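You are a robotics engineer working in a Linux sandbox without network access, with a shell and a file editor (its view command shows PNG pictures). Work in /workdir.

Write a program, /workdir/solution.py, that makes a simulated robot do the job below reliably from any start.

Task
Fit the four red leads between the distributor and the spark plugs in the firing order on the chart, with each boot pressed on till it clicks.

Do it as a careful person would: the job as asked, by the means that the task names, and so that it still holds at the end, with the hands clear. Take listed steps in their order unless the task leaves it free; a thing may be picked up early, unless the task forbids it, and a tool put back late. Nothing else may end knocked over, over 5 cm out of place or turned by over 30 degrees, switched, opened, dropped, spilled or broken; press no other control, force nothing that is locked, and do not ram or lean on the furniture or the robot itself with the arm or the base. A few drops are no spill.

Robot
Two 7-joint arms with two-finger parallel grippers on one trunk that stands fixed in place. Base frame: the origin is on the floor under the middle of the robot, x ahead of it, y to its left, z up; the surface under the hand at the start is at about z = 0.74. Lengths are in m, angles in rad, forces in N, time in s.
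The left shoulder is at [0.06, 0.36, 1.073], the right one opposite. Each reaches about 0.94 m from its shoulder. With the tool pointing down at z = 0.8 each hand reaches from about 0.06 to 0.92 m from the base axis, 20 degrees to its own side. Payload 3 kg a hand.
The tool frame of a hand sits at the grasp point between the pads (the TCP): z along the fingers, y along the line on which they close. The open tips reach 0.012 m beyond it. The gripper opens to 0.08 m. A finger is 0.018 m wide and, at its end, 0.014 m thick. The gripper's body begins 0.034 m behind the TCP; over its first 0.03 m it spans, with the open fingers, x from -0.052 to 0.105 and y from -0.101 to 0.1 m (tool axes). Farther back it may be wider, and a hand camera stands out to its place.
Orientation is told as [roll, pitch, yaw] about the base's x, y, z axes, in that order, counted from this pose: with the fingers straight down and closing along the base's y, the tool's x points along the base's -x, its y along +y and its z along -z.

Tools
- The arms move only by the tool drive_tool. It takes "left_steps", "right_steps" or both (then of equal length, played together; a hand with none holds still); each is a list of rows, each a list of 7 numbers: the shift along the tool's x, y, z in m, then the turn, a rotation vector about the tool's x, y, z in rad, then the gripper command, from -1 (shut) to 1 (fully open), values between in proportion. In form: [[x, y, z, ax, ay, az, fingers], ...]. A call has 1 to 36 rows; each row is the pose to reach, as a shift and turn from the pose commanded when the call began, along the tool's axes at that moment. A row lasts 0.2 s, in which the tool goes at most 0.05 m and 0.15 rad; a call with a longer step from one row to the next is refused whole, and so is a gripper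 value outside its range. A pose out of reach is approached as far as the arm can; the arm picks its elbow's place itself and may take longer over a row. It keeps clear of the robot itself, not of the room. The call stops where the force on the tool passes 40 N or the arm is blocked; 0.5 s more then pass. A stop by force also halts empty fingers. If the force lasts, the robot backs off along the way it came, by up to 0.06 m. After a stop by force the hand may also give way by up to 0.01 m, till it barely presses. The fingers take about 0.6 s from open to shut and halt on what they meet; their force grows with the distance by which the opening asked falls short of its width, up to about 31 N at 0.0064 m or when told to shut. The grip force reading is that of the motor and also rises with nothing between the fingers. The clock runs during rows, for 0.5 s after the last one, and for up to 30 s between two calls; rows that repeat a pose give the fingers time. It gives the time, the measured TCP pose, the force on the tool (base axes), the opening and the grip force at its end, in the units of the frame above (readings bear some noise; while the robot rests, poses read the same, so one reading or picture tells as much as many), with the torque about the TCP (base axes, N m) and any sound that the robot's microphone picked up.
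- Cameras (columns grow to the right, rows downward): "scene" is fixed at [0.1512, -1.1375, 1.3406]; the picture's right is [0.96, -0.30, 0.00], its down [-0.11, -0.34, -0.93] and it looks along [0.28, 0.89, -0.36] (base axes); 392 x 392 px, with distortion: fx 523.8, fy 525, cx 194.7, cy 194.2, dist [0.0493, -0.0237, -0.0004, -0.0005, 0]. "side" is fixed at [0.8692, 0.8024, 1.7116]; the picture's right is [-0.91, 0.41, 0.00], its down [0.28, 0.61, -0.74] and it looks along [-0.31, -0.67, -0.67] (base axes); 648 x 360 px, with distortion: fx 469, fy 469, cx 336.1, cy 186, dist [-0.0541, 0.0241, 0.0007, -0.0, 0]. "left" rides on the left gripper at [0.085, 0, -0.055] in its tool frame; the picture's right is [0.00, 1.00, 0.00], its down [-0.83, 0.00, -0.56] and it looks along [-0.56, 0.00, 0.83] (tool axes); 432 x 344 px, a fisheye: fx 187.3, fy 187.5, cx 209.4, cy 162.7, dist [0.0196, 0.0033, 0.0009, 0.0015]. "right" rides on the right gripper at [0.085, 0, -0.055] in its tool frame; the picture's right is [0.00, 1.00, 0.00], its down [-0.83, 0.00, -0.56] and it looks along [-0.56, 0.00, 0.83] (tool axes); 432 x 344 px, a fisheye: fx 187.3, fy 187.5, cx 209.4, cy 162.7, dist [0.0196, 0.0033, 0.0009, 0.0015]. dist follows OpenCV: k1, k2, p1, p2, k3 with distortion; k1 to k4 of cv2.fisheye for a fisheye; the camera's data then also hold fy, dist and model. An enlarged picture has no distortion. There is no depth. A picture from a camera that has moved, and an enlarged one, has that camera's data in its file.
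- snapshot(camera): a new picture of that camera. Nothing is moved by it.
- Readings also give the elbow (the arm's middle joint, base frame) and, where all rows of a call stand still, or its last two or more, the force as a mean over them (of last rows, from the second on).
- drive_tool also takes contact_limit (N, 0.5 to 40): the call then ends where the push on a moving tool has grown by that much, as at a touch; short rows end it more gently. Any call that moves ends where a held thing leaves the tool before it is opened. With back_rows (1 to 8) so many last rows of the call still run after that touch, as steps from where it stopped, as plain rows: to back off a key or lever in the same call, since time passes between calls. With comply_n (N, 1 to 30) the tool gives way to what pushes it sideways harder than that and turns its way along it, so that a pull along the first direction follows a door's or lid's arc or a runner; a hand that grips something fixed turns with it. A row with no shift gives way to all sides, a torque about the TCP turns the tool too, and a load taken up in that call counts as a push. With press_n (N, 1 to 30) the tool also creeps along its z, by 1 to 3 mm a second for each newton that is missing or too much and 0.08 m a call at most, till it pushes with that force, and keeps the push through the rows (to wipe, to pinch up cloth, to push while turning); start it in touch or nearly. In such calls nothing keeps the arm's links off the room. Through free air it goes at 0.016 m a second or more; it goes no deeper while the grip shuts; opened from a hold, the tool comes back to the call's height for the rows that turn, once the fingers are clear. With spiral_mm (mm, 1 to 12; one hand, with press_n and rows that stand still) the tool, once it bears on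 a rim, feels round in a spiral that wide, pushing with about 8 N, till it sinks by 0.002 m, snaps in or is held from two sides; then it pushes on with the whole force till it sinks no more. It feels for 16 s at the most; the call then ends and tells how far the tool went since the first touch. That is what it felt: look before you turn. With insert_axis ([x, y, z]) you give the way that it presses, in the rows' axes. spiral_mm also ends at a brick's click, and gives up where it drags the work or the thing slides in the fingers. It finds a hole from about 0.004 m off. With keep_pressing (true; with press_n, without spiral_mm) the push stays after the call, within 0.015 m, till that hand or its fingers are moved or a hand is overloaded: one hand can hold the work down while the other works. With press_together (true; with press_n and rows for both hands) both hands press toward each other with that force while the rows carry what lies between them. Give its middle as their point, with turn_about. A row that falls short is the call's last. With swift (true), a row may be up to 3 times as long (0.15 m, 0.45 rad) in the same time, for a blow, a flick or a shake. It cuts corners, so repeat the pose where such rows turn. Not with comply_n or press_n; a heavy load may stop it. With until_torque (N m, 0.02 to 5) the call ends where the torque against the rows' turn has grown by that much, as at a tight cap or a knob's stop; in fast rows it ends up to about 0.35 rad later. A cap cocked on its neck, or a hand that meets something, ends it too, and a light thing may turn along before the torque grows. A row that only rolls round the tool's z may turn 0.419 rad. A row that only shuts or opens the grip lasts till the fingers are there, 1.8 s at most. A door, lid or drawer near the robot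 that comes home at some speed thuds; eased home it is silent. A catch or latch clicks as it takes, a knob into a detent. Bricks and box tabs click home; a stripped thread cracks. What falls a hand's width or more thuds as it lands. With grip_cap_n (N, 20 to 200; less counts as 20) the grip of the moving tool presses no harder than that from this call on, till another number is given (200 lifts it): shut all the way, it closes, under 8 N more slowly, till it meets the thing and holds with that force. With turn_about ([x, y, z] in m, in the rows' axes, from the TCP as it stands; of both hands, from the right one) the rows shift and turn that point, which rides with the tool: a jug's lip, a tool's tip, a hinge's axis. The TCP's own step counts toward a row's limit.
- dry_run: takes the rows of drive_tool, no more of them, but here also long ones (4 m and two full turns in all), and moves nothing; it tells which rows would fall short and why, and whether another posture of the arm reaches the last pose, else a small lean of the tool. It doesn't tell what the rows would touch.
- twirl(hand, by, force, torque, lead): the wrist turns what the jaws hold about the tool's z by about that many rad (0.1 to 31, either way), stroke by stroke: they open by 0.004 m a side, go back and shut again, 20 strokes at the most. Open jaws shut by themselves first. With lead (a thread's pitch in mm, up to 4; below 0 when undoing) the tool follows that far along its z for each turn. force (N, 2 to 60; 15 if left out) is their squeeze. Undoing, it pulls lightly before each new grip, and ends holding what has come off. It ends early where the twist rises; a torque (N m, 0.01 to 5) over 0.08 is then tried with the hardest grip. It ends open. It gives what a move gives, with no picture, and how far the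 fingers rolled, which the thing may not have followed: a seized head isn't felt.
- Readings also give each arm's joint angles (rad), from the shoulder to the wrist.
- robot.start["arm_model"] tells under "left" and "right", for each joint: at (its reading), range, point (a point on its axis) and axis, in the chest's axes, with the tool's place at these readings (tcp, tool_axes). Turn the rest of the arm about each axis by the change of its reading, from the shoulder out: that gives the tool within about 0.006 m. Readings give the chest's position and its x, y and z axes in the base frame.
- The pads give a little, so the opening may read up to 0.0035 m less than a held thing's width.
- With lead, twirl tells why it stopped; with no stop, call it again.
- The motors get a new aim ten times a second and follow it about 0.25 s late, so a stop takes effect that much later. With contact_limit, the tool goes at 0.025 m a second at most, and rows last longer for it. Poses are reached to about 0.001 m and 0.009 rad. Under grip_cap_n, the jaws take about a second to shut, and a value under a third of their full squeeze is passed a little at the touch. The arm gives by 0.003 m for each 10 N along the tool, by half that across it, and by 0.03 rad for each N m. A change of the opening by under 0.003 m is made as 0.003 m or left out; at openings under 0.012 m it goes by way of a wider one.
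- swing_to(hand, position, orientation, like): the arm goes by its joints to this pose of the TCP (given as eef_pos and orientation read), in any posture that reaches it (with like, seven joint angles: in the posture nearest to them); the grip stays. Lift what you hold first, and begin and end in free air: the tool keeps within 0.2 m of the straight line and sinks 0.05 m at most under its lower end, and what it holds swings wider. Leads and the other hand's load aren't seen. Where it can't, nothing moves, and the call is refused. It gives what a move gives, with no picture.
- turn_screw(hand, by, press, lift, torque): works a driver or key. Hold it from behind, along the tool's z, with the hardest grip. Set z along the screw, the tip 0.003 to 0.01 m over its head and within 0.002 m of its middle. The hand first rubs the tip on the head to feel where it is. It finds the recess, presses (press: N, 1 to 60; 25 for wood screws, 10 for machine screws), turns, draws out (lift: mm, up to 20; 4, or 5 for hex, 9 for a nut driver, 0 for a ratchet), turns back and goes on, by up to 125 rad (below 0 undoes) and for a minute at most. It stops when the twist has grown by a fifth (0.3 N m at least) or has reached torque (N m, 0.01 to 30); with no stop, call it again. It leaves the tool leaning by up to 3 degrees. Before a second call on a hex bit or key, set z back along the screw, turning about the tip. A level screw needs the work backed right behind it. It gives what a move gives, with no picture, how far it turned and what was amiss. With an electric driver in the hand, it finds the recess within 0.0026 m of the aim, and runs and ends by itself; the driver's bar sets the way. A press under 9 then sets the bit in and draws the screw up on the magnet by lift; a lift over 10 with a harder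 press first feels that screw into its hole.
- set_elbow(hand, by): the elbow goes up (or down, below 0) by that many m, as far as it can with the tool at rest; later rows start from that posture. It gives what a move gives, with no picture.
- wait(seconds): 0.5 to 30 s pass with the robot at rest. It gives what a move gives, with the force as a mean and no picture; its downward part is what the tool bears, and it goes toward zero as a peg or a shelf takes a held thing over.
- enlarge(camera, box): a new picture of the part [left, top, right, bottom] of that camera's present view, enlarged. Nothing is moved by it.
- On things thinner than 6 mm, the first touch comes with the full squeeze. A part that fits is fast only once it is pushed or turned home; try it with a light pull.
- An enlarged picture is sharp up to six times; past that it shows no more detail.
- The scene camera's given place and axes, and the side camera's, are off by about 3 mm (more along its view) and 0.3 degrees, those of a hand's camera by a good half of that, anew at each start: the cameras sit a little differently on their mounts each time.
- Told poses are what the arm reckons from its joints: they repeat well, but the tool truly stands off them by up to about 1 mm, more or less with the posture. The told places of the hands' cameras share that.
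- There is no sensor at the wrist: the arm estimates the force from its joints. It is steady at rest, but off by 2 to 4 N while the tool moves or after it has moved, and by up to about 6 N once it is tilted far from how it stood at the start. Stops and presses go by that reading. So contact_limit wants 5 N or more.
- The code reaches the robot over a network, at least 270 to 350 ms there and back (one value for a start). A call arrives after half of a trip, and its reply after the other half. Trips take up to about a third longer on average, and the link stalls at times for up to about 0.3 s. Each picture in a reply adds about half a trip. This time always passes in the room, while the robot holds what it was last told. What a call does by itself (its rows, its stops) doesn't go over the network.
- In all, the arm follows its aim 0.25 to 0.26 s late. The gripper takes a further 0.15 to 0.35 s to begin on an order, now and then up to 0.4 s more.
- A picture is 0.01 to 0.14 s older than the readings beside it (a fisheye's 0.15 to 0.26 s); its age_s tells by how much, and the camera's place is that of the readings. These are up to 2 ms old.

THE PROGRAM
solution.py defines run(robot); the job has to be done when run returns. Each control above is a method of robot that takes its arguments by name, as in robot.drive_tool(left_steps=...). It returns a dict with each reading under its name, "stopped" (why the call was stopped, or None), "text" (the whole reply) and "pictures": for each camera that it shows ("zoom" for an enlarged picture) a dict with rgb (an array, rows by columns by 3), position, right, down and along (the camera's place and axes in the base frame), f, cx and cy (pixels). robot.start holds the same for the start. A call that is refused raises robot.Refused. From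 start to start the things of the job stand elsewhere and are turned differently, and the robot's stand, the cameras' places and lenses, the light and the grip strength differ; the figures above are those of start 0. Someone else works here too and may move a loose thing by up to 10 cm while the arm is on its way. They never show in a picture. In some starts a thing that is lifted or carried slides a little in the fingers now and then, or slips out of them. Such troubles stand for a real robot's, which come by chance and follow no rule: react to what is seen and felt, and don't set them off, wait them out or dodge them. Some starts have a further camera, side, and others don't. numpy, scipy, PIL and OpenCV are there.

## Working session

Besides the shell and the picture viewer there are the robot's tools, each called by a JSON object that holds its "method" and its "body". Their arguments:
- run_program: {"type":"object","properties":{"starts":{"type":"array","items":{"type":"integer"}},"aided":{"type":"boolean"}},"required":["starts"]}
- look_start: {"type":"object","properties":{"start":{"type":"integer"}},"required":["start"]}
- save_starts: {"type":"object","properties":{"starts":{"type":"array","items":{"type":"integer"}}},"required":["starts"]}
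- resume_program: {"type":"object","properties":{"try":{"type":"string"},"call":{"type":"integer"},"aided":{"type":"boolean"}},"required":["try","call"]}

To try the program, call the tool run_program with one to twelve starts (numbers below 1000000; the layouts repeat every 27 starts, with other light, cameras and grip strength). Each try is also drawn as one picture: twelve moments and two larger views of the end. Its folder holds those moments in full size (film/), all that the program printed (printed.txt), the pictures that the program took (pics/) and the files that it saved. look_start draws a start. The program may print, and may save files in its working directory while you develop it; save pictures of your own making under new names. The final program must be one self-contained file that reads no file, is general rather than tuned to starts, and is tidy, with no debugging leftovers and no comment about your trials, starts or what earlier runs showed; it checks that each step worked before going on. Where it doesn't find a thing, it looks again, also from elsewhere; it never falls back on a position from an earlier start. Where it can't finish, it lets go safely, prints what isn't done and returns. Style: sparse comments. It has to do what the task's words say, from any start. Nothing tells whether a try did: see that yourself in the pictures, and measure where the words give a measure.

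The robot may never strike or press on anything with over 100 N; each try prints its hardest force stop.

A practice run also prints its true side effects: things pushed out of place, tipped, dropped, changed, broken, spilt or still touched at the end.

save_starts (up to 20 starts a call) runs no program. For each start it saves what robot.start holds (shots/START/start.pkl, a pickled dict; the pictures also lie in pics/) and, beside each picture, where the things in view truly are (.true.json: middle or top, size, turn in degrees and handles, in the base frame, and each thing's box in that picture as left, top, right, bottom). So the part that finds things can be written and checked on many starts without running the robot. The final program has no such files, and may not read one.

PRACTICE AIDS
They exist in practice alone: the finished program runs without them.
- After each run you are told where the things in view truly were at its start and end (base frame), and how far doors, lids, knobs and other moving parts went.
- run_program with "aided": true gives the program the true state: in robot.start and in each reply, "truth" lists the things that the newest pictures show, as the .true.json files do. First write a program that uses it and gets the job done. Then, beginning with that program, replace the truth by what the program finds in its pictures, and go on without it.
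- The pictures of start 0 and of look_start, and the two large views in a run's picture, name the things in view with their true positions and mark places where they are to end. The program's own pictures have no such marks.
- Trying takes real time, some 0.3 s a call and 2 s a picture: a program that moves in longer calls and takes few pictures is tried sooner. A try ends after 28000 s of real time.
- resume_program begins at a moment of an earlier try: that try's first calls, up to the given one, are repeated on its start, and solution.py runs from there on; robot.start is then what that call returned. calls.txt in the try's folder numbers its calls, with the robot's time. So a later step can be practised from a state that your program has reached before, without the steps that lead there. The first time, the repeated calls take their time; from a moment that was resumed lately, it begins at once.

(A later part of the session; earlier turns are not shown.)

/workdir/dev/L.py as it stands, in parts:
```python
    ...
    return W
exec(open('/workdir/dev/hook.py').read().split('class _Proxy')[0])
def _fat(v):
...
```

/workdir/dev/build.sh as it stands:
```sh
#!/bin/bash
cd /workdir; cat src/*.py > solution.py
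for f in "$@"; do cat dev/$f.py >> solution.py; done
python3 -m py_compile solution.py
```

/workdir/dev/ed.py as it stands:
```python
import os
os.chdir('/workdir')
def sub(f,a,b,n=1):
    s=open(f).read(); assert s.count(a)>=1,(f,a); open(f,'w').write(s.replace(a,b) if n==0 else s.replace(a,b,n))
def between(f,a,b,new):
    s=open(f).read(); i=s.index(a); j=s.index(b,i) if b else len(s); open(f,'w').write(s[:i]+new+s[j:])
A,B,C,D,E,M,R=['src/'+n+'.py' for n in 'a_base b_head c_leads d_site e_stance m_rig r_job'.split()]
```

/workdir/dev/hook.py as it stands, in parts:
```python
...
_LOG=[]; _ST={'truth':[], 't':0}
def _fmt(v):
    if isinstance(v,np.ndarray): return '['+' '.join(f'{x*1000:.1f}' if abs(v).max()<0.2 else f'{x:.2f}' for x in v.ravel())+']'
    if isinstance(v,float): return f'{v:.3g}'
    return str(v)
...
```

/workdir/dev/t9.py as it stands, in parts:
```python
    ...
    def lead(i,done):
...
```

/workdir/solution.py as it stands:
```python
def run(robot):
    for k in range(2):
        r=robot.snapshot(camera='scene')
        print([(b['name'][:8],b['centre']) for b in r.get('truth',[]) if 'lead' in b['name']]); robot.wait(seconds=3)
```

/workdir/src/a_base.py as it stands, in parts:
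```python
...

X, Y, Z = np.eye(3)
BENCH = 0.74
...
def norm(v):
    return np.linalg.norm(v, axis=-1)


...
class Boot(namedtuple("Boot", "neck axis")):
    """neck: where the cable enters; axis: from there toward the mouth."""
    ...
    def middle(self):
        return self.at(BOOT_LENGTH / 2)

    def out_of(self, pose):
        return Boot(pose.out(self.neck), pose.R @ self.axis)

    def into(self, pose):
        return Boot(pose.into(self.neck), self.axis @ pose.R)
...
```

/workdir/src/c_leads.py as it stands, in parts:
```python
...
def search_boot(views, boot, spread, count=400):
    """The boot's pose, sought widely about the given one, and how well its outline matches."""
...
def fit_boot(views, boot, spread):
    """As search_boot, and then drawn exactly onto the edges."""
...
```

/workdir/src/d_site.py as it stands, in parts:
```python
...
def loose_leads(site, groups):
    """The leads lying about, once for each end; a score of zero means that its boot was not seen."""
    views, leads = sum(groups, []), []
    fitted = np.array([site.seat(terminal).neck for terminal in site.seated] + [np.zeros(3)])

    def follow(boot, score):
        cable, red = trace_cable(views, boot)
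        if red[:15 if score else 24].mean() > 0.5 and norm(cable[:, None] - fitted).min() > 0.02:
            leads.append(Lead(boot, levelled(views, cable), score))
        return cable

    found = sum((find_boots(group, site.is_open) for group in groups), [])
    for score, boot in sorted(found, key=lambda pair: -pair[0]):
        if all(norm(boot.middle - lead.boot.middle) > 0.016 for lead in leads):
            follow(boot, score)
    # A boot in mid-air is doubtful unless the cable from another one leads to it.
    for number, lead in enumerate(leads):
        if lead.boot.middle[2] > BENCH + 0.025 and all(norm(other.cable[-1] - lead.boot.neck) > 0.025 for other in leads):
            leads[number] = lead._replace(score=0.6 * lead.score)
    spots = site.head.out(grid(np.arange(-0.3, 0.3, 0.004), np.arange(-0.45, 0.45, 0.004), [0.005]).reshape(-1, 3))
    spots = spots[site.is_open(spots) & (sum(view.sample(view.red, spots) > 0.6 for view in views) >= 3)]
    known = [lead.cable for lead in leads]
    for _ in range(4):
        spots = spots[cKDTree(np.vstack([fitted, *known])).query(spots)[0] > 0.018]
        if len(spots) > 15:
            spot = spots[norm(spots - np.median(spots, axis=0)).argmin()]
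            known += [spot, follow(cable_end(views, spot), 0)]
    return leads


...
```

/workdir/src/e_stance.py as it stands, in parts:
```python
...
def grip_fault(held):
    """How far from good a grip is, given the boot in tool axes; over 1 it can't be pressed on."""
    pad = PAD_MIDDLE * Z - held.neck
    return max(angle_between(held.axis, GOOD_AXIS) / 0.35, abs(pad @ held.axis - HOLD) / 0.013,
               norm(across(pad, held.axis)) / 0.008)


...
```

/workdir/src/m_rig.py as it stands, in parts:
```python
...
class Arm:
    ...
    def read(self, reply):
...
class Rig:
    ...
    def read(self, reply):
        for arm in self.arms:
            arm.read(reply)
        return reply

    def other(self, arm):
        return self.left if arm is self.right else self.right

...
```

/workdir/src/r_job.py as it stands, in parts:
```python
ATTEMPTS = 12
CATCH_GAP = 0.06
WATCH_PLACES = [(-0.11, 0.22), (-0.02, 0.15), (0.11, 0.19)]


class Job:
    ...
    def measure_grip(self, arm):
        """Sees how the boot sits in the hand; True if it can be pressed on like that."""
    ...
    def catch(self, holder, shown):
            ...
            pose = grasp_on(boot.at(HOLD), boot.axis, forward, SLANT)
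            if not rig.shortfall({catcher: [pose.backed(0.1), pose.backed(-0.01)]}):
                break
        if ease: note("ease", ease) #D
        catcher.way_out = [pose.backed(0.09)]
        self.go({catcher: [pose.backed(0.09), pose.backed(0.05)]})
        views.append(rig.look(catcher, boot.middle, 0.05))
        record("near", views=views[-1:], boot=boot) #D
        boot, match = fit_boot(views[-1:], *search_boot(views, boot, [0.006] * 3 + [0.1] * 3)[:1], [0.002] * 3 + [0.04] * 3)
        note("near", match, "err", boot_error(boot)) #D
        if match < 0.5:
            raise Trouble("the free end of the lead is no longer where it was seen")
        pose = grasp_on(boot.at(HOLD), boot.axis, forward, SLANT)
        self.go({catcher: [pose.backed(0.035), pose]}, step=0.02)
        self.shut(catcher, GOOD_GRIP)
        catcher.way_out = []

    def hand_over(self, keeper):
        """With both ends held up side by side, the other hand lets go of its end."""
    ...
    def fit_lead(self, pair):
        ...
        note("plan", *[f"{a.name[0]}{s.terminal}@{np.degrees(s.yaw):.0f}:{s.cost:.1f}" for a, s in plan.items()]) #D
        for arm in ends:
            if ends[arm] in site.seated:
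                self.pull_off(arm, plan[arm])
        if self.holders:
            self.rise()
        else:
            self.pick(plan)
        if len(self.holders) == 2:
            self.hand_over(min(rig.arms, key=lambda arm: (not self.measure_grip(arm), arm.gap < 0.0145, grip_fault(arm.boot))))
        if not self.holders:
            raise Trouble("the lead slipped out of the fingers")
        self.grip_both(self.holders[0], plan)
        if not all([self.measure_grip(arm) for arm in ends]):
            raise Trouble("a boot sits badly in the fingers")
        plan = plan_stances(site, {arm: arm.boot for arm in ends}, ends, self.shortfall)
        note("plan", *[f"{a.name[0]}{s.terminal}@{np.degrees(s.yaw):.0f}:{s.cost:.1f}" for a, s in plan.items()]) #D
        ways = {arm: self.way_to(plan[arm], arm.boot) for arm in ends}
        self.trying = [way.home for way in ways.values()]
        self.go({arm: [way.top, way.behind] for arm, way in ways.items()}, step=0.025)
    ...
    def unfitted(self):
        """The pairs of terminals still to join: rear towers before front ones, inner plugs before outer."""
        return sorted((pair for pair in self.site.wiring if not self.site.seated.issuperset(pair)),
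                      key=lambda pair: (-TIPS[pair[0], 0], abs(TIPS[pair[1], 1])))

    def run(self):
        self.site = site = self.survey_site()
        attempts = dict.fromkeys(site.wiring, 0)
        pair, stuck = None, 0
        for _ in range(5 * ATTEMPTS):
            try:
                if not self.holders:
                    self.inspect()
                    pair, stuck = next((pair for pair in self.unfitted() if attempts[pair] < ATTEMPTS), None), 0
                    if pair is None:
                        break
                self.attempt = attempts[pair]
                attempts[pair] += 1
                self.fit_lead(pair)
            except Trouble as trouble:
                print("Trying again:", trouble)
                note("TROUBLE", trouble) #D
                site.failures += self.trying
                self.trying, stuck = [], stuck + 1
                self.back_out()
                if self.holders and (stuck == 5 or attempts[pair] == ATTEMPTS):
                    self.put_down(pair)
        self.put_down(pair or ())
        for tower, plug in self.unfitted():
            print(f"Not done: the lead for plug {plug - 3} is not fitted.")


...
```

```bash
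cd /workdir; cat src/b_head.py; sed -n 190,262p src/c_leads.py; cat src/*.py | grep -v '#D$' > /tmp/final.py; awk 'length>120{print FILENAME": "FNR": "length}' /tmp/final.py; python3 -m pyflakes /tmp/final.py 2>&1 | head; python3 - <<'E'
import re,ast
s=open('/tmp/final.py').read(); t=ast.parse(s)
names=set()
for n in ast.walk(t):
    if isinstance(n,(ast.FunctionDef,ast.ClassDef)): names.add(n.name)
    if isinstance(n,ast.Name) and isinstance(n.ctx,ast.Store): names.add(n.id)
    if isinstance(n,ast.Attribute) and isinstance(n.ctx,ast.Store): names.add(n.attr)
    if isinstance(n,ast.alias): names.add(n.asname or n.name)
print('once:',[n for n in names if len(re.findall(r'\b'+n+r'\b',s))<2])
for f in ast.walk(t):
    if isinstance(f,ast.FunctionDef):
        st={n.id for n in ast.walk(f) if isinstance(n,ast.Name) and isinstance(n.ctx,ast.Store)}|{a.arg for a in f.args.args}
        ld={n.id for n in ast.walk(f) if isinstance(n,ast.Name) and isinstance(n.ctx,ast.Load)}
        if st-ld-{'_','self'}: print(f.name,st-ld-{'_','self'})
print(len(s.split('\n')))
E
```

```text
def find_head(views):
    """Rough x, y and yaw of the blue cylinder head, or None."""
    def outline(grow, z):
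        hx, hy = HEAD_HALF + grow
        sides = grid([-hx, hx], np.linspace(-hy, hy, 11), [z]).reshape(-1, 3)
        ends = grid(np.linspace(-hx, hx, 5), [-hy, hy], [z]).reshape(-1, 3)
        return np.vstack([sides, ends])

    inner, outer = outline(-0.007, HEAD_TOP), outline(0.012, HEAD_TOP)

    def score(poses):
        return (mean_over(views, "blue", place(poses, inner)).mean(1)
                - 0.7 * mean_over(views, "blue", place(poses, outer)).mean(1))

    poses = grid(np.arange(0.25, 0.8, 0.02), np.arange(-0.3, 0.31, 0.025),
                 np.arange(-0.6, 0.61, 0.15)).reshape(-1, 3)
    pose, fit = search_pose(score, poses[score(poses).argmax()], [0.02, 0.03, 0.15], 4)
    return pose if fit > 0.2 else None


def brass_misses(view, points):
    return view.brass_spots.query(view.project(points))[0] / view.scale(points)


def calibrate(groups, rough):
    """The head's x, y and yaw and each camera's mounting error, from the brass in its group of views."""
    spread = np.array([0.02, 0.02, 0.1, 0.0005] + [0.0017, 0.0017, 0.0025, 0.003, 0.003, 0.003] * len(groups))

    def sights(scaled):
        values = scaled * spread
        tips = standing(*(rough + values[:3])).out(TIPS + (values[3] - BRASS_DROP) * Z)
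        return [(view.corrected(error), tips) for group, error in zip(groups, values[4:].reshape(-1, 6))
                for view in group]

    def residuals(scaled, matches):
        miss = np.vstack([((view.project(tips) - spots) / view.scale(tips)[:, None])[near]
                          for (view, tips), (spots, near) in zip(sights(scaled), matches)]) / 0.0007
        return np.append(np.sign(miss) * np.sqrt(2 * np.log1p(miss ** 2 / 2)), scaled)

    scaled = np.zeros(len(spread))
    for gate in (0.006, 0.003, 0.002):
        matches = [(view.brass_spots.data[view.brass_spots.query(view.project(tips))[1]],
                    brass_misses(view, tips) < gate) for view, tips in sights(scaled)]
        scaled = least_squares(residuals, scaled, args=(matches,)).x
    values = scaled * spread
    return rough + values[:3], values[4:].reshape(-1, 6)


def fit_head(groups, rough):
    """The head's pose, from the brass tips of its eight terminals, and the cameras' errors; or None."""
    views, tips = sum(groups, []), TIPS - BRASS_DROP * Z

    def score(poses):
        return sum(np.exp(-(brass_misses(view, place(poses, tips)) / 0.006) ** 2).sum(1) for view in views)

    pose, _ = search_pose(score, rough, [0.021, 0.03, 0.1], 5)
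    seen = sum(brass_misses(view, standing(*pose).out(tips)) < 0.005 for view in views)
    if (seen > 0).sum() < 7 or seen.sum() < 14:
        return None
    pose, errors = calibrate(groups, pose)
    head = standing(*pose)
    labels = [mean_over(views, "light", head.out([(side * 0.026, y + dy, HEAD_TOP)
                                                  for _, y in PLUGS for dy in (-0.006, 0.006)])).mean()
              for side in (-1, 1)]
    return head if labels[0] > labels[1] else standing(*pose[:2], pose[2] + np.pi), errors


CHART_LEAN = np.radians(62.5)
CHART_TOWERS = [(0.0275, 0.1025), (-0.0275, 0.1025), (0.0275, 0.1575), (-0.0275, 0.1575)]
CHART_PLUGS = [(0.1625, 0.13), (0.092, 0.13), (-0.092, 0.13), (-0.1625, 0.13)]


def on_chart(spots):
    """Chart-frame points for places on the sheet, given as (to the left, up the slope)."""
    left, up = np.moveaxis(np.asarray(spots, float), -1, 0)
    return np.stack([up * np.cos(CHART_LEAN), left, up * np.sin(CHART_LEAN)], -1)


def find_chart(views, around, spans):
    """x, y and yaw of the chart's foot, by matching a sketch of its drawing, or None."""
    def matcher(step):
        spots = grid(np.arange(-0.2, 0.201, step), np.arange(0.04, 0.22, step)).reshape(-1, 2)
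        rings = norm(spots[:, None] - np.array(CHART_TOWERS + CHART_PLUGS)).min(1)
        disc = (norm(spots - [0, 0.13]) < 0.056) & (rings > 0.016)
        paper = (rings < 0.016) | (np.abs(spots[:, 1] - 0.13) > 0.075)
        sketch = np.where(disc, -1.0, np.where(paper, 0.25, 0.0))
        points = on_chart(spots)

        def score(poses):
            total = 0
            for view in views:
                shade = view.sample(view.light - 0.7 * view.red, place(poses, points))
                seen = np.isfinite(shade)
                count = seen.sum(1, keepdims=True) + 1e-9
                a, b = np.nan_to_num(shade), sketch * seen
                a, b = (unit((c - c.sum(1, keepdims=True) / count) * seen) for c in (a, b))
                total = total + (a * b).sum(1) * np.sqrt(seen.mean(1))
            return total / len(views)
        return score

    steps = np.array([0.025, 0.025, 0.2])
    poses = around + grid(*[np.arange(-span, span + 1e-6, step)
                            for span, step in zip(spans, steps)]).reshape(-1, 3)
    pose = poses[matcher(0.02)(poses).argmax()]
    pose, fit = search_pose(matcher(0.007), pose, steps, 4)
    return pose if fit > 0.5 else None


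def read_chart(views, chart):
    """The plug for each tower, by matching the digits on the drawn cap with the plugs', or None."""
    def patch(view, spot, wide, high):
        spots = spot + 0.001 * grid(np.arange(-wide, wide + 1), np.arange(-high, high + 1))
        return view.sample(view.light, chart.out(on_chart(spots))).astype(np.float32)

    alike = np.zeros((4, 4))
    for tower, plug in product(range(4), repeat=2):
        scores = []
        for view in views:
            digit = patch(view, CHART_TOWERS[tower], 8, 10)
            field = patch(view, CHART_PLUGS[plug], 14, 15)
            if np.isfinite(digit).all() and np.isfinite(field).all():
                scores.append(cv2.matchTemplate(field, digit, cv2.TM_CCOEFF_NORMED).max())
        alike[tower, plug] = max(scores, default=0)
    plugs = linear_sum_assignment(alike, maximize=True)[1]
    clear = (alike.argmax(1) == plugs) & (alike.max(1) > 0.7)
    return [(tower, 4 + plug) for tower, plug in enumerate(plugs.tolist())] if clear.sum() >= 3 else None


        edges.append((view.position, found, outward * ramp(rise.max(1), 0.05, 0.2)[:, None] / max(pixel, 0.0002)))

    def residuals(scaled):
        change = scaled * spread
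        miss = np.concatenate([np.sum((outline(eye, *varied(boot, change), change[6])[0] - found) * normal, 1)
                               for eye, found, normal in edges])
        return np.append(np.sign(miss) * np.sqrt(np.log1p((miss / 0.7) ** 2)), scaled)

    return Boot(*varied(boot, least_squares(residuals, start / spread, max_nfev=25).x * spread)), match


def trace_cable(views, boot):
    """The cable's course from this boot on, a point for each centimetre, and how red it is there."""
    bends = sphere(700)
    bends = np.vstack([Z, bends[bends[:, 2] > 0.87]])
    bend_cost = 2.5 * np.arccos(bends[:, 2]) ** 2

    def redness(points):
        near = [np.exp(-(view.sample(view.off_red, points) / view.scale(points) / 0.003) ** 2)
                * (0.7 + 0.3 * view.sample(view.red, points)) for view in views]
        count = np.isfinite(near).sum(0)
        return (np.nansum(near, 0) + 0.15) / (count + 0.5)

    paths, ways, scores = boot.neck[None, None], -boot.axis[None], np.zeros(1)
    for _ in range(round(CABLE_LENGTH / 0.01)):
        first = unit(np.cross(ways, [0.31, 0.17, 0.93]))
        steps = bends @ np.stack([first, np.cross(ways, first), ways], 1)
        ends = paths[:, -1:] + 0.01 * steps
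        totals = (scores[:, None] + redness(ends) - bend_cost).ravel()
        order = np.argsort(-totals)[:2000]
        cells = np.round(ends.reshape(-1, 3)[order] / 0.003)
        order = order[np.sort(np.unique(cells, axis=0, return_index=True)[1])][:120]
        paths = np.hstack([paths[order // len(bends)], ends.reshape(-1, 1, 3)[order]])
        ways, scores = steps.reshape(-1, 3)[order], totals[order]
    return paths[0], redness(paths[0])


def levelled(views, cable):
    """The traced cable with its height made exact where it lies on or just over the bench."""
    eyes = np.array([view.position for view in views])
    weights = norm(eyes - cable[:, None]) ** -4
    up = weights @ eyes / weights.sum(1, keepdims=True) - cable
    levels = BENCH + np.arange(-0.004, 0.032, 0.001)
    points = cable[:, None] + ((levels - cable[:, 2:]) / up[:, 2:])[..., None] * up[:, None]
    sideways = unit(np.cross(np.gradient(cable, axis=0), Z))[:, None] * np.linspace(-0.004, 0.004, 17)[:, None]
    centred = mean_over(views, "red_ridge", points[:, :, None] + sideways[:, None])
    level, rows = gaussian_filter1d(centred.max(2), 1.5, axis=0).argmax(1), np.arange(len(cable))
    exact = points[rows, level] + sideways[rows, centred[rows, level].argmax(1)]
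    trusted = (level > 0) & (level < len(levels) - 1) & (norm(exact - cable) < 0.015)
    return np.where(trusted[:, None], exact, cable)


def cable_end(views, spot):
    """Follows the cable that lies at this spot to where it is lost, and supposes a boot there."""
    ways = np.array([heading(yaw) for yaw in np.arange(0, np.pi, 0.1)])
    reach = np.linspace(-0.025, 0.025, 6)[:, None, None]
    cable, red = trace_cable(views, Boot(spot, ways[mean_over(views, "red", spot + reach * ways).sum(0).argmax()]))
    last = max(2, np.cumsum(red - 0.8 * red[:4].mean()).argmax())
    return Boot(cable[last], unit(cable[last] - cable[last - 2]))


def cable_shift(views, stretch):
    """The level shift that lays this stretch of a traced cable on the red, and how red it is then."""
    side = unit(np.cross(stretch[-1] - stretch[0], Z))
    offsets = np.arange(-0.009, 0.0091, 0.001)
    shifts = grid(offsets, [-0.004, 0, 0.004]) @ [side, Z]
    red = mean_over(views, "red", stretch + shifts[..., None, :]).mean(-1).max(1)
    weights = np.maximum(red - 0.8 * red.max(), 1e-9) * np.exp(-(offsets / 0.006) ** 2)
    return side * np.average(offsets, weights=weights), red.max()


/tmp/final.py: 889: 122
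/tmp/final.py: 1430: 124
/tmp/final.py: 1611: 127
python3.13: No module named pyflakes
once: ['out_of', 'X']
run {'tower'}
1678
```

```bash
cd /workdir; awk 'length>120' /tmp/final.py; python3 - <<'E'
exec(open('/workdir/dev/ed.py').read())
sub(A,"X, Y, Z = np.eye(3)","Y, Z = np.eye(3)[1:]")
sub(A,'''    def out_of(self, pose):
        return Boot(pose.out(self.neck), pose.R @ self.axis)

''','')
sub('dev/hook.py',"def _fmt(v):","X=np.eye(3)[0]; Boot.out_of=lambda s,pose: Boot(pose.out(s.neck),pose.R@s.axis)\ndef _fmt(v):")
sub(R,"for tower, plug in self.unfitted():","for _, plug in self.unfitted():")
sub(R,'''        if len(self.holders) == 2:
            self.hand_over(min(rig.arms, key=lambda arm: (not self.measure_grip(arm), arm.gap < 0.0145, grip_fault(arm.boot))))
''','''        if len(self.holders) == 2:
            good = [arm for arm in rig.arms if self.measure_grip(arm)]
            self.hand_over(min(good or rig.arms, key=lambda arm: grip_fault(arm.boot) + (arm.gap < LEAST_GAP)))
''')
sub(R,"0.0145","LEAST_GAP",0)
sub(R,"CATCH_GAP = 0.06\n","CATCH_GAP = 0.06\nLEAST_GAP = 0.0145\n")
sub(R,'''        boot, match = fit_boot(views[-1:], *search_boot(views, boot, [0.006] * 3 + [0.1] * 3)[:1], [0.002] * 3 + [0.04] * 3)
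''','''        boot, _ = search_boot(views, boot, [0.006] * 3 + [0.1] * 3)
        boot, match = fit_boot(views[-1:], boot, [0.002] * 3 + [0.04] * 3)
''')
sub(D,'''        if lead.boot.middle[2] > BENCH + 0.025 and all(norm(other.cable[-1] - lead.boot.neck) > 0.025 for other in leads):
''','''        led_to = any(norm(other.cable[-1] - lead.boot.neck) < 0.025 for other in leads)
        if lead.boot.middle[2] > BENCH + 0.025 and not led_to:
''')
E
cat src/*.py | grep -v '#D$' > /tmp/final.py; awk 'length>120' /tmp/final.py
sed -i "s/_POINTS=.*/_POINTS=['show1','first','waiting','second','stuck','stuck']; _LEADS=(0,1,2,3)/" dev/inject.py; dev/build.sh hook inject
```

```text
        if lead.boot.middle[2] > BENCH + 0.025 and all(norm(other.cable[-1] - lead.boot.neck) > 0.025 for other in leads):
        boot, match = fit_boot(views[-1:], *search_boot(views, boot, [0.006] * 3 + [0.1] * 3)[:1], [0.002] * 3 + [0.04] * 3)
            self.hand_over(min(rig.arms, key=lambda arm: (not self.measure_grip(arm), arm.gap < 0.0145, grip_fault(arm.boot))))
```

{"method": "run_program", "body": {"starts": [15,16,17,18,20,24], "aided": true}}

```text
start 15: the program ran to its end; ended at 1300 s after 777 calls; force stops 0; side effects: none; picture: runs/039_start15/film.png
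truly, at the start (base frame, m): red plug lead middle [0.395, 0.057, 0.744]; lead boot middle [0.393, 0.229, 0.749], turned -4.0 degrees; lead boot middle [0.398, -0.115, 0.749], turned -7.0 degrees; red plug lead middle [0.438, -0.071, 0.744]; lead boot middle [0.435, 0.101, 0.749], turned -4.0 degrees; lead boot middle [0.442, -0.243, 0.749], turned -174.0 degrees; red plug lead middle [0.656, -0.015, 0.744]; lead boot middle [0.651, 0.157, 0.749], turned 3.0 degrees; lead boot middle [0.647, -0.187, 0.749], turned 175.0 degrees; red plug lead middle [0.655, -0.216, 0.744]; lead boot middle [0.71, -0.053, 0.749], turned -13.0 degrees; lead boot middle [0.601, -0.379, 0.749], turned 151.0 degrees; firing order chart middle [0.844, -0.082, 0.873], turned -90.0 degrees
truly, at the end (base frame, m): red plug lead middle [0.546, -0.005, 0.952]; lead boot middle [0.55, 0.036, 0.834], turned -114.0 degrees; lead boot middle [0.528, -0.072, 0.895], turned -141.0 degrees; red plug lead middle [0.548, 0.041, 0.951]; lead boot middle [0.55, 0.1, 0.834], turned -9.0 degrees; lead boot middle [0.528, -0.028, 0.895], turned 151.0 degrees; red plug lead middle [0.565, -0.147, 0.951]; lead boot middle [0.572, -0.072, 0.895], turned -48.0 degrees; lead boot middle [0.55, -0.2, 0.834], turned -103.0 degrees; red plug lead middle [0.57, -0.094, 0.95]; lead boot middle [0.572, -0.028, 0.895], turned 131.0 degrees; lead boot middle [0.55, -0.135, 0.834], turned 60.0 degrees
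truly, parts that move: brown mailer right lid wing turns from 90 (shut) to 0 (open) degrees: 0 at the start, 0 to 0 on the way, 0 at the end; brown mailer tuck flap turns from 90 (shut) to 0 (open) degrees: -0 at the start, -0 to -0 on the way, -0 at the end; brown mailer lid turns from 90 (shut) to 0 (open) degrees: -0 at the start, -0 to -0 on the way, -0 at the end
Trying again: the lead slipped out of the fingers
Trying again: injected
Trying again: a boot sits badly in the fingers
Trying again: the lead slipped out of the fingers
Trying again: the lead slipped out of the fingers

start 16: the program ran to its end; ended at 1603 s after 978 calls; force stops 0; side effects: none; picture: runs/039_start16/film.png
truly, at the start (base frame, m): red plug lead middle [0.429, 0.058, 0.744]; lead boot middle [0.447, 0.228, 0.749], turned 2.0 degrees; lead boot middle [0.402, -0.112, 0.749], turned -7.0 degrees; red plug lead middle [0.45, -0.016, 0.744]; lead boot middle [0.472, 0.155, 0.749], turned 67.0 degrees; lead boot middle [0.431, -0.187, 0.749], turned 167.0 degrees; red plug lead middle [0.699, 0.032, 0.745]; lead boot middle [0.688, 0.204, 0.749], turned 0.0 degrees; lead boot middle [0.726, -0.137, 0.749], turned -167.0 degrees; red plug lead middle [0.668, -0.244, 0.744]; lead boot middle [0.683, -0.072, 0.749], turned 8.0 degrees; lead boot middle [0.658, -0.416, 0.749], turned 171.0 degrees; firing order chart middle [0.856, -0.019, 0.873], turned -95.0 degrees
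truly, at the end (base frame, m): red plug lead middle [0.545, -0.009, 0.953]; lead boot middle [0.55, 0.035, 0.834], turned -132.0 degrees; lead boot middle [0.528, -0.072, 0.895], turned -126.0 degrees; red plug lead middle [0.535, 0.052, 0.95]; lead boot middle [0.55, 0.1, 0.834], turned 133.0 degrees; lead boot middle [0.528, -0.028, 0.896], turned 28.0 degrees; red plug lead middle [0.559, -0.148, 0.951]; lead boot middle [0.572, -0.072, 0.895], turned -61.0 degrees; lead boot middle [0.55, -0.2, 0.834], turned -96.0 degrees; red plug lead middle [0.567, -0.093, 0.951]; lead boot middle [0.572, -0.028, 0.895], turned 118.0 degrees; lead boot middle [0.55, -0.135, 0.835], turned 20.0 degrees
truly, parts that move: brown mailer right lid wing turns from 90 (shut) to 0 (open) degrees: 0 at the start, 0 to 0 on the way, 0 at the end; brown mailer tuck flap turns from 90 (shut) to 0 (open) degrees: -0 at the start, -0 to -0 on the way, -0 at the end; brown mailer right back ear turns from 90 (shut) to 0 (open) degrees: 0 at the start, 0 to 0 on the way, 0 at the end; brown mailer lid turns from 90 (shut) to 0 (open) degrees: -0 at the start, -0 to -0 on the way, -0 at the end
Trying again: a boot sits badly in the fingers
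Trying again: injected
Trying again: injected
Trying again: a boot sits badly in the fingers
Trying again: injected
Trying again: the lead slipped out of the fingers
Trying again: the lead is no longer where it was seen
Trying again: the lead slipped out of the fingers

start 17: the program ran to its end; ended at 1448 s after 837 calls; force stops 1, the hardest at 53 N; side effects: none; picture: runs/039_start17/film.png
truly, at the start (base frame, m): red plug lead middle [0.243, 0.076, 0.744]; lead boot middle [0.24, 0.248, 0.749], turned -4.0 degrees; lead boot middle [0.246, -0.096, 0.749], turned -6.0 degrees; red plug lead middle [0.281, 0.013, 0.744]; lead boot middle [0.28, 0.185, 0.749], turned -5.0 degrees; lead boot middle [0.283, -0.159, 0.749], turned -175.0 degrees; red plug lead middle [0.493, 0.085, 0.744]; lead boot middle [0.484, 0.257, 0.749], turned -2.0 degrees; lead boot middle [0.502, -0.087, 0.749], turned -5.0 degrees; red plug lead middle [0.56, -0.117, 0.744]; lead boot middle [0.564, 0.055, 0.749], turned -7.0 degrees; lead boot middle [0.556, -0.289, 0.749], turned -177.0 degrees; firing order chart middle [0.731, 0.019, 0.873], turned -88.0 degrees; brown mailer right lid wing middle [0.722, -0.442, 0.741], turned to 0.0 degrees (shut 90.0, open 0.0)
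truly, at the end (base frame, m): red plug lead middle [0.403, -0.096, 0.951]; lead boot middle [0.422, -0.022, 0.895], turned 178.0 degrees; lead boot middle [0.4, -0.15, 0.834], turned -59.0 degrees; red plug lead middle [0.391, 0.101, 0.949]; lead boot middle [0.4, 0.15, 0.834], turned 148.0 degrees; lead boot middle [0.378, 0.022, 0.896], turned -5.0 degrees; red plug lead middle [0.408, -0.003, 0.849]; lead boot middle [0.46, 0.14, 0.795], turned 127.0 degrees; lead boot middle [0.379, -0.157, 0.81], turned 17.0 degrees; red plug lead middle [0.407, -0.047, 0.952]; lead boot middle [0.422, 0.022, 0.895], turned -52.0 degrees; lead boot middle [0.4, -0.085, 0.834], turned -118.0 degrees
truly, parts that move: brown mailer right lid wing turns from 90 (shut) to 0 (open) degrees: 0 at the start, 0 to 0 on the way, 0 at the end; brown mailer tuck flap turns from 90 (shut) to 0 (open) degrees: -0 at the start, -0 to -0 on the way, -0 at the end; brown mailer right back ear turns from 90 (shut) to 0 (open) degrees: 0 at the start, 0 to 0 on the way, 0 at the end; brown mailer lid turns from 90 (shut) to 0 (open) degrees: -0 at the start, -0 to -0 on the way, -0 at the end
Trying again: the lead slipped out of the fingers
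Trying again: the lead slipped out of the fingers
Trying again: an arm did not get where it was sent
Trying again: the lead slipped out of the fingers
Trying again: no loose lead was found that a hand can take
Trying again: no loose lead was found that a hand can take
Trying again: no loose lead was found that a hand can take
Trying again: no loose lead was found that a hand can take
Trying again: no loose lead was found that a hand can take
Trying again: the lead is no longer where it was seen
Trying again: the lead is no longer where it was seen
Trying again: no loose lead was found that a hand can take
Trying again: the lead is no longer where it was seen
Trying again: the lead is no longer where it was seen
Trying again: no loose lead was found that a hand can take
Trying again: the lead is no longer where it was seen
Trying again: the lead is no longer where it was seen
Trying again: no loose lead was found that a hand can take
Not done: the lead for plug 2 is not fitted.

start 18: the program ran to its end; ended at 1364 s after 832 calls; force stops 0; side effects: none; picture: runs/039_start18/film.png
truly, at the start (base frame, m): red plug lead middle [0.442, 0.021, 0.744]; lead boot middle [0.46, 0.192, 0.749], turned -11.0 degrees; lead boot middle [0.424, -0.15, 0.749], turned -13.0 degrees; red plug lead middle [0.464, -0.169, 0.744]; lead boot middle [0.46, 0.003, 0.749], turned -5.0 degrees; lead boot middle [0.468, -0.341, 0.749], turned -175.0 degrees; red plug lead middle [0.66, -0.015, 0.744]; lead boot middle [0.66, 0.157, 0.749], turned -5.0 degrees; lead boot middle [0.659, -0.187, 0.749], turned -8.0 degrees; red plug lead middle [0.675, -0.165, 0.744]; lead boot middle [0.68, 0.007, 0.749], turned -8.0 degrees; lead boot middle [0.67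, -0.337, 0.749], turned -178.0 degrees
truly, at the end (base frame, m): red plug lead middle [0.552, 0.047, 0.951]; lead boot middle [0.55, 0.1, 0.834], turned -42.0 degrees; lead boot middle [0.528, -0.028, 0.896], turned 179.0 degrees; red plug lead middle [0.554, -0.016, 0.952]; lead boot middle [0.55, 0.035, 0.834], turned -56.0 degrees; lead boot middle [0.528, -0.072, 0.895], turned 177.0 degrees; red plug lead middle [0.563, -0.147, 0.951]; lead boot middle [0.572, -0.072, 0.895], turned -45.0 degrees; lead boot middle [0.55, -0.2, 0.834], turned -101.0 degrees; red plug lead middle [0.569, -0.092, 0.952]; lead boot middle [0.572, -0.028, 0.895], turned -143.0 degrees; lead boot middle [0.55, -0.135, 0.834], turned -45.0 degrees
truly, parts that move: brown mailer right lid wing turns from 90 (shut) to 0 (open) degrees: 0 at the start, 0 to 0 on the way, 0 at the end; brown mailer tuck flap turns from 90 (shut) to 0 (open) degrees: -0 at the start, -0 to -0 on the way, -0 at the end; brown mailer right back ear turns from 90 (shut) to 0 (open) degrees: 0 at the start, 0 to 0 on the way, 0 at the end; brown mailer lid turns from 90 (shut) to 0 (open) degrees: -0 at the start, -0 to -0 on the way, -0 at the end
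Trying again: the lead slipped out of the fingers
Trying again: injected
Trying again: a boot sits badly in the fingers
Trying again: the lead slipped out of the fingers
Trying again: the lead slipped out of the fingers

start 20: the program ran to its end; ended at 1621 s after 977 calls; force stops 0; side effects: none; picture: runs/039_start20/film.png
truly, at the start (base frame, m): red plug lead middle [0.427, 0.082, 0.744]; lead boot middle [0.452, 0.252, 0.749], turned -13.0 degrees; lead boot middle [0.403, -0.088, 0.749], turned -16.0 degrees; red plug lead middle [0.43, -0.08, 0.744]; lead boot middle [0.445, 0.092, 0.749], turned -11.0 degrees; lead boot middle [0.415, -0.251, 0.749], turned 179.0 degrees; red plug lead middle [0.654, -0.074, 0.744]; lead boot middle [0.654, 0.098, 0.749], turned -4.0 degrees; lead boot middle [0.655, -0.246, 0.749], turned -8.0 degrees; red plug lead middle [0.695, -0.091, 0.744]; lead boot middle [0.697, 0.081, 0.749], turned -6.0 degrees; lead boot middle [0.694, -0.263, 0.749], turned -176.0 degrees; firing order chart middle [0.882, 0.011, 0.873], turned -105.0 degrees
truly, at the end (base frame, m): red plug lead middle [0.55, 0.047, 0.951]; lead boot middle [0.55, 0.1, 0.834], turned -40.0 degrees; lead boot middle [0.528, -0.028, 0.896], turned 173.0 degrees; red plug lead middle [0.545, -0.002, 0.952]; lead boot middle [0.55, 0.035, 0.834], turned -175.0 degrees; lead boot middle [0.528, -0.072, 0.895], turned -83.0 degrees; red plug lead middle [0.565, -0.149, 0.95]; lead boot middle [0.572, -0.072, 0.895], turned 33.0 degrees; lead boot middle [0.55, -0.2, 0.834], turned 144.0 degrees; red plug lead middle [0.57, -0.096, 0.951]; lead boot middle [0.572, -0.028, 0.895], turned -102.0 degrees; lead boot middle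 [0.55, -0.135, 0.834], turned -103.0 degrees
truly, parts that move: brown mailer right lid wing turns from 90 (shut) to 0 (open) degrees: 0 at the start, 0 to 0 on the way, 0 at the end; brown mailer right back ear turns from 90 (shut) to 0 (open) degrees: 0 at the start, 0 to 0 on the way, 0 at the end; brown mailer tuck flap turns from 90 (shut) to 0 (open) degrees: -0 at the start, -0 to -0 on the way, -0 at the end
Trying again: the lead slipped out of the fingers
Trying again: injected
Trying again: the boot has shifted in the fingers
Trying again: the lead slipped out of the fingers
Trying again: the lead slipped out of the fingers
Trying again: the lead slipped out of the fingers

start 24: the program ran to its end; ended at 1366 s after 834 calls; force stops 0; side effects: none; picture: runs/039_start24/film.png
truly, at the start (base frame, m): red plug lead middle [0.438, 0.052, 0.744]; lead boot middle [0.435, 0.224, 0.749], turned -4.0 degrees; lead boot middle [0.44, -0.12, 0.749], turned -7.0 degrees; red plug lead middle [0.488, 0.016, 0.744]; lead boot middle [0.495, 0.188, 0.749], turned -8.0 degrees; lead boot middle [0.48, -0.155, 0.749], turned -178.0 degrees; red plug lead middle [0.684, 0.117, 0.744]; lead boot middle [0.665, 0.288, 0.749], turned 2.0 degrees; lead boot middle [0.704, -0.054, 0.749], turned -1.0 degrees; red plug lead middle [0.741, 0.056, 0.744]; lead boot middle [0.721, 0.227, 0.749], turned 1.0 degrees; lead boot middle [0.76, -0.115, 0.749], turned -169.0 degrees
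truly, at the end (base frame, m): red plug lead middle [0.6, 0.044, 0.952]; lead boot middle [0.6, 0.085, 0.834], turned -29.0 degrees; lead boot middle [0.578, -0.022, 0.895], turned 172.0 degrees; red plug lead middle [0.595, 0.092, 0.952]; lead boot middle [0.6, 0.15, 0.834], turned -48.0 degrees; lead boot middle [0.578, 0.022, 0.895], turned -143.0 degrees; red plug lead middle [0.602, -0.103, 0.95]; lead boot middle [0.622, -0.022, 0.895], turned -130.0 degrees; lead boot middle [0.6, -0.15, 0.834], turned -10.0 degrees; red plug lead middle [0.612, -0.046, 0.952]; lead boot middle [0.622, 0.022, 0.895], turned -84.0 degrees; lead boot middle [0.6, -0.085, 0.834], turned -125.0 degrees
truly, parts that move: brown mailer right lid wing turns from 90 (shut) to 0 (open) degrees: 0 at the start, 0 to 0 on the way, 0 at the end; brown mailer tuck flap turns from 90 (shut) to 0 (open) degrees: -0 at the start, -0 to -0 on the way, -0 at the end
Trying again: the lead slipped out of the fingers
Trying again: the lead slipped out of the fingers
Trying again: the lead slipped out of the fingers
Trying again: the lead slipped out of the fingers
Trying again: the lead slipped out of the fingers
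```

```bash
cd /workdir; grep -vE "still|dry|chart|share|relaxed|pressed|relieved|spiral|push|near|grip " runs/039_start17/notes.txt | cut -c1-190 | awk '{n=substr($2,2)+0} n>=230' | head -70; cat dev/y9.py
```

```text
414 c231 close 0.956 [-0.8 -2.0 0.3]
419 c233 shut left 0.0174
443 c245 hang 2 off [-2.6 -2.2 2.6] 16.7 err [-0.2 0.7 -0.5] tilt 17/16
451 c250 shut right 0.0178
474 c262 !! None ['left hand out of reach, approached as far as the arm can: row 3 (row 3: joint 1 at its end (1 is at the shoulder); short by 0.017 m and 0.0 rad)']
474 c262 TROUBLE an arm did not get where it was sent
479 c264 plan r7@90:0.0 l3@-185:0.4
493 c274 hang 2 off [0.6 -3.3 -1.4] 15.2 err [-0.0 -1.1 -0.5] tilt 15/14
502 c279 shut left 0.0175
522 c293 hang 2 off [-22.9 6.5 2.4] 15.2 err [0.1 0.8 -0.7] tilt 15/15
531 c298 shut right 0.0178
531 c301 plan r7@90:0.0 l3@-185:0.4
623 c352 plan l5@-135:0.1 r1@15:0.2
646 c365 pick 4 left 1.35 0.972 0 7.17e-15 0.037 [0.28 0.20 0.76] err [0.9 0.8 -0.1] tilt 90/90
653 c369 close 0.787 [-0.1 -1.1 0.8]
659 c371 shut left 0.0174
671 c375 INJECT show left [0.40 0.13 1.29]
675 c377 INJECTED gap 0
675 c377 TROUBLE the lead slipped out of the fingers
708 c394 plan l5@-135:0.1 r1@15:0.2
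728 c404 TROUBLE no loose lead was found that a hand can take
739 c415 plan l5@-135:0.1 r1@15:0.2
767 c427 TROUBLE no loose lead was found that a hand can take
778 c438 plan l5@-135:0.1 r1@15:0.2
800 c448 TROUBLE no loose lead was found that a hand can take
811 c459 plan l5@-135:0.1 r1@15:0.2
836 c471 TROUBLE no loose lead was found that a hand can take
847 c482 plan l5@-135:0.1 r1@15:0.2
868 c492 TROUBLE no loose lead was found that a hand can take
879 c503 plan l5@-135:0.1 r1@15:0.2
904 c516 pick 1 left 7.2 0.244 0 -5.69e-11 0.032 [0.35 0.14 0.82] err [12.6 9.2 25.1] tilt 64/52
910 c520 close 0.398 [-1.5 -0.9 -2.1]
910 c520 TROUBLE the lead is no longer where it was seen
928 c532 plan l5@-135:0.1 r1@15:0.2
950 c543 pick 1 left 8.9 0.254 0 -12 0.037 [0.35 0.14 0.82] err [14.4 11.6 24.5] tilt 71/52
957 c547 close 0.369 [-1.6 -1.6 6.5]
957 c547 TROUBLE the lead is no longer where it was seen
975 c559 plan l5@-135:0.1 r1@15:0.2
1000 c571 TROUBLE no loose lead was found that a hand can take
1011 c582 plan l5@-135:0.1 r1@15:0.2
1031 c593 pick 2 left 11.1 0.244 0 -24 0.037 [0.35 0.14 0.82] err [12.3 9.0 24.5] tilt 63/52
1038 c597 close 0.34 [-3.4 -0.9 -3.0]
1038 c597 TROUBLE the lead is no longer where it was seen
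1056 c609 plan l5@-135:0.1 r1@15:0.2
1081 c622 pick 1 right 6.54 0.242 0 37 0.032 [0.38 -0.15 0.98] err [-21.0 1.5 135.3] tilt 66/1
1087 c626 close 0.248 [-3.5 -11.3 -6.9]
1087 c626 TROUBLE the lead is no longer where it was seen
1105 c639 plan l5@-135:0.1 r1@15:0.2
1127 c649 TROUBLE no loose lead was found that a hand can take
1138 c659 plan l4@-90:0.0 r0@15:0.2
1160 c672 pick 1 left 11.3 0.345 0 37 0.037 [0.34 0.13 0.80] err [0.5 -0.5 -1.3] tilt 52/52
1167 c676 close 0.306 [-3.5 -4.5 0.9]
1167 c676 TROUBLE the lead is no longer where it was seen
1185 c687 plan l4@-90:0.0 r0@15:0.2
1206 c698 pick 1 right 7.69 0.248 0 37 0.032 [0.39 -0.15 0.98] err [-14.4 10.2 145.0] tilt 90/1
1211 c702 close 0.238 [-4.0 -8.1 -2.1]
1211 c702 TROUBLE the lead is no longer where it was seen
1227 c713 plan l4@-90:0.0 r0@15:0.2
1252 c725 TROUBLE no loose lead was found that a hand can take
1263 c735 plan l4@-90:0.0 r0@15:0.2
1284 c746 pick 1 left 14.2 0.343 0 18 0.0444 [0.34 0.13 0.80] err [0.4 -1.0 -1.4] tilt 52/52
1291 c750 close 0.61 [0.6 -0.4 1.7]
1294 c751 !! stopped in row 3 (left hand): the force on the tool passed its limit at 53 N (the readings are from after the stop); the commanded pose is now the measured one []
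1296 c752 shut left 0.0172
1316 c762 hang 2 off [-6.9 10.3 13.0] 20.4 err [-0.5 1.2 -1.0] tilt 20/20
1324 c767 shut right 0.0176
1352 c784 hang 2 off [18.4 -9.0 6.3] 16.9 err [0.1 -1.2 -0.7] tilt 17/16
1361 c789 shut left 0.0176
1361 c792 plan l4@-90:0.0 r0@15:0.2
from L import *
for run,i in eval(sys.argv[1]):
    e=list(logs(run,'leads'))[i]; L=loose_leads(e.site,[e.views[:3],e.views[3:]]); s=e.site
    print(run,i,' '.join(f"{n}:{l.score:.2f}({l.boot.neck[0]:.2f},{l.boot.neck[1]:.2f})u{urgency(s,l)}{[m for m,o in enumerate(L) if o.score>0.58 and lies_on(o,l)] or ''}" for n,l in enumerate(L)))
    for g in islice(pick_options(s,L),1): print('    ->',[n for n,l in enumerate(L) if l is g.lead],f'{g.cost:.1f} sp{g.spent:.2f} sl{np.degrees(np.arcsin(g.held.axis[2])):.0f} gap{g.gap*1000:.0f} room{1000*room([g.pose],g.gap,s.hard()):.0f}',g.pose.p,[round(1000*wrist_room(g.pose,np.array([0.06,y,1.073]),s.hard())) for y in (0.36,-0.36)])
```

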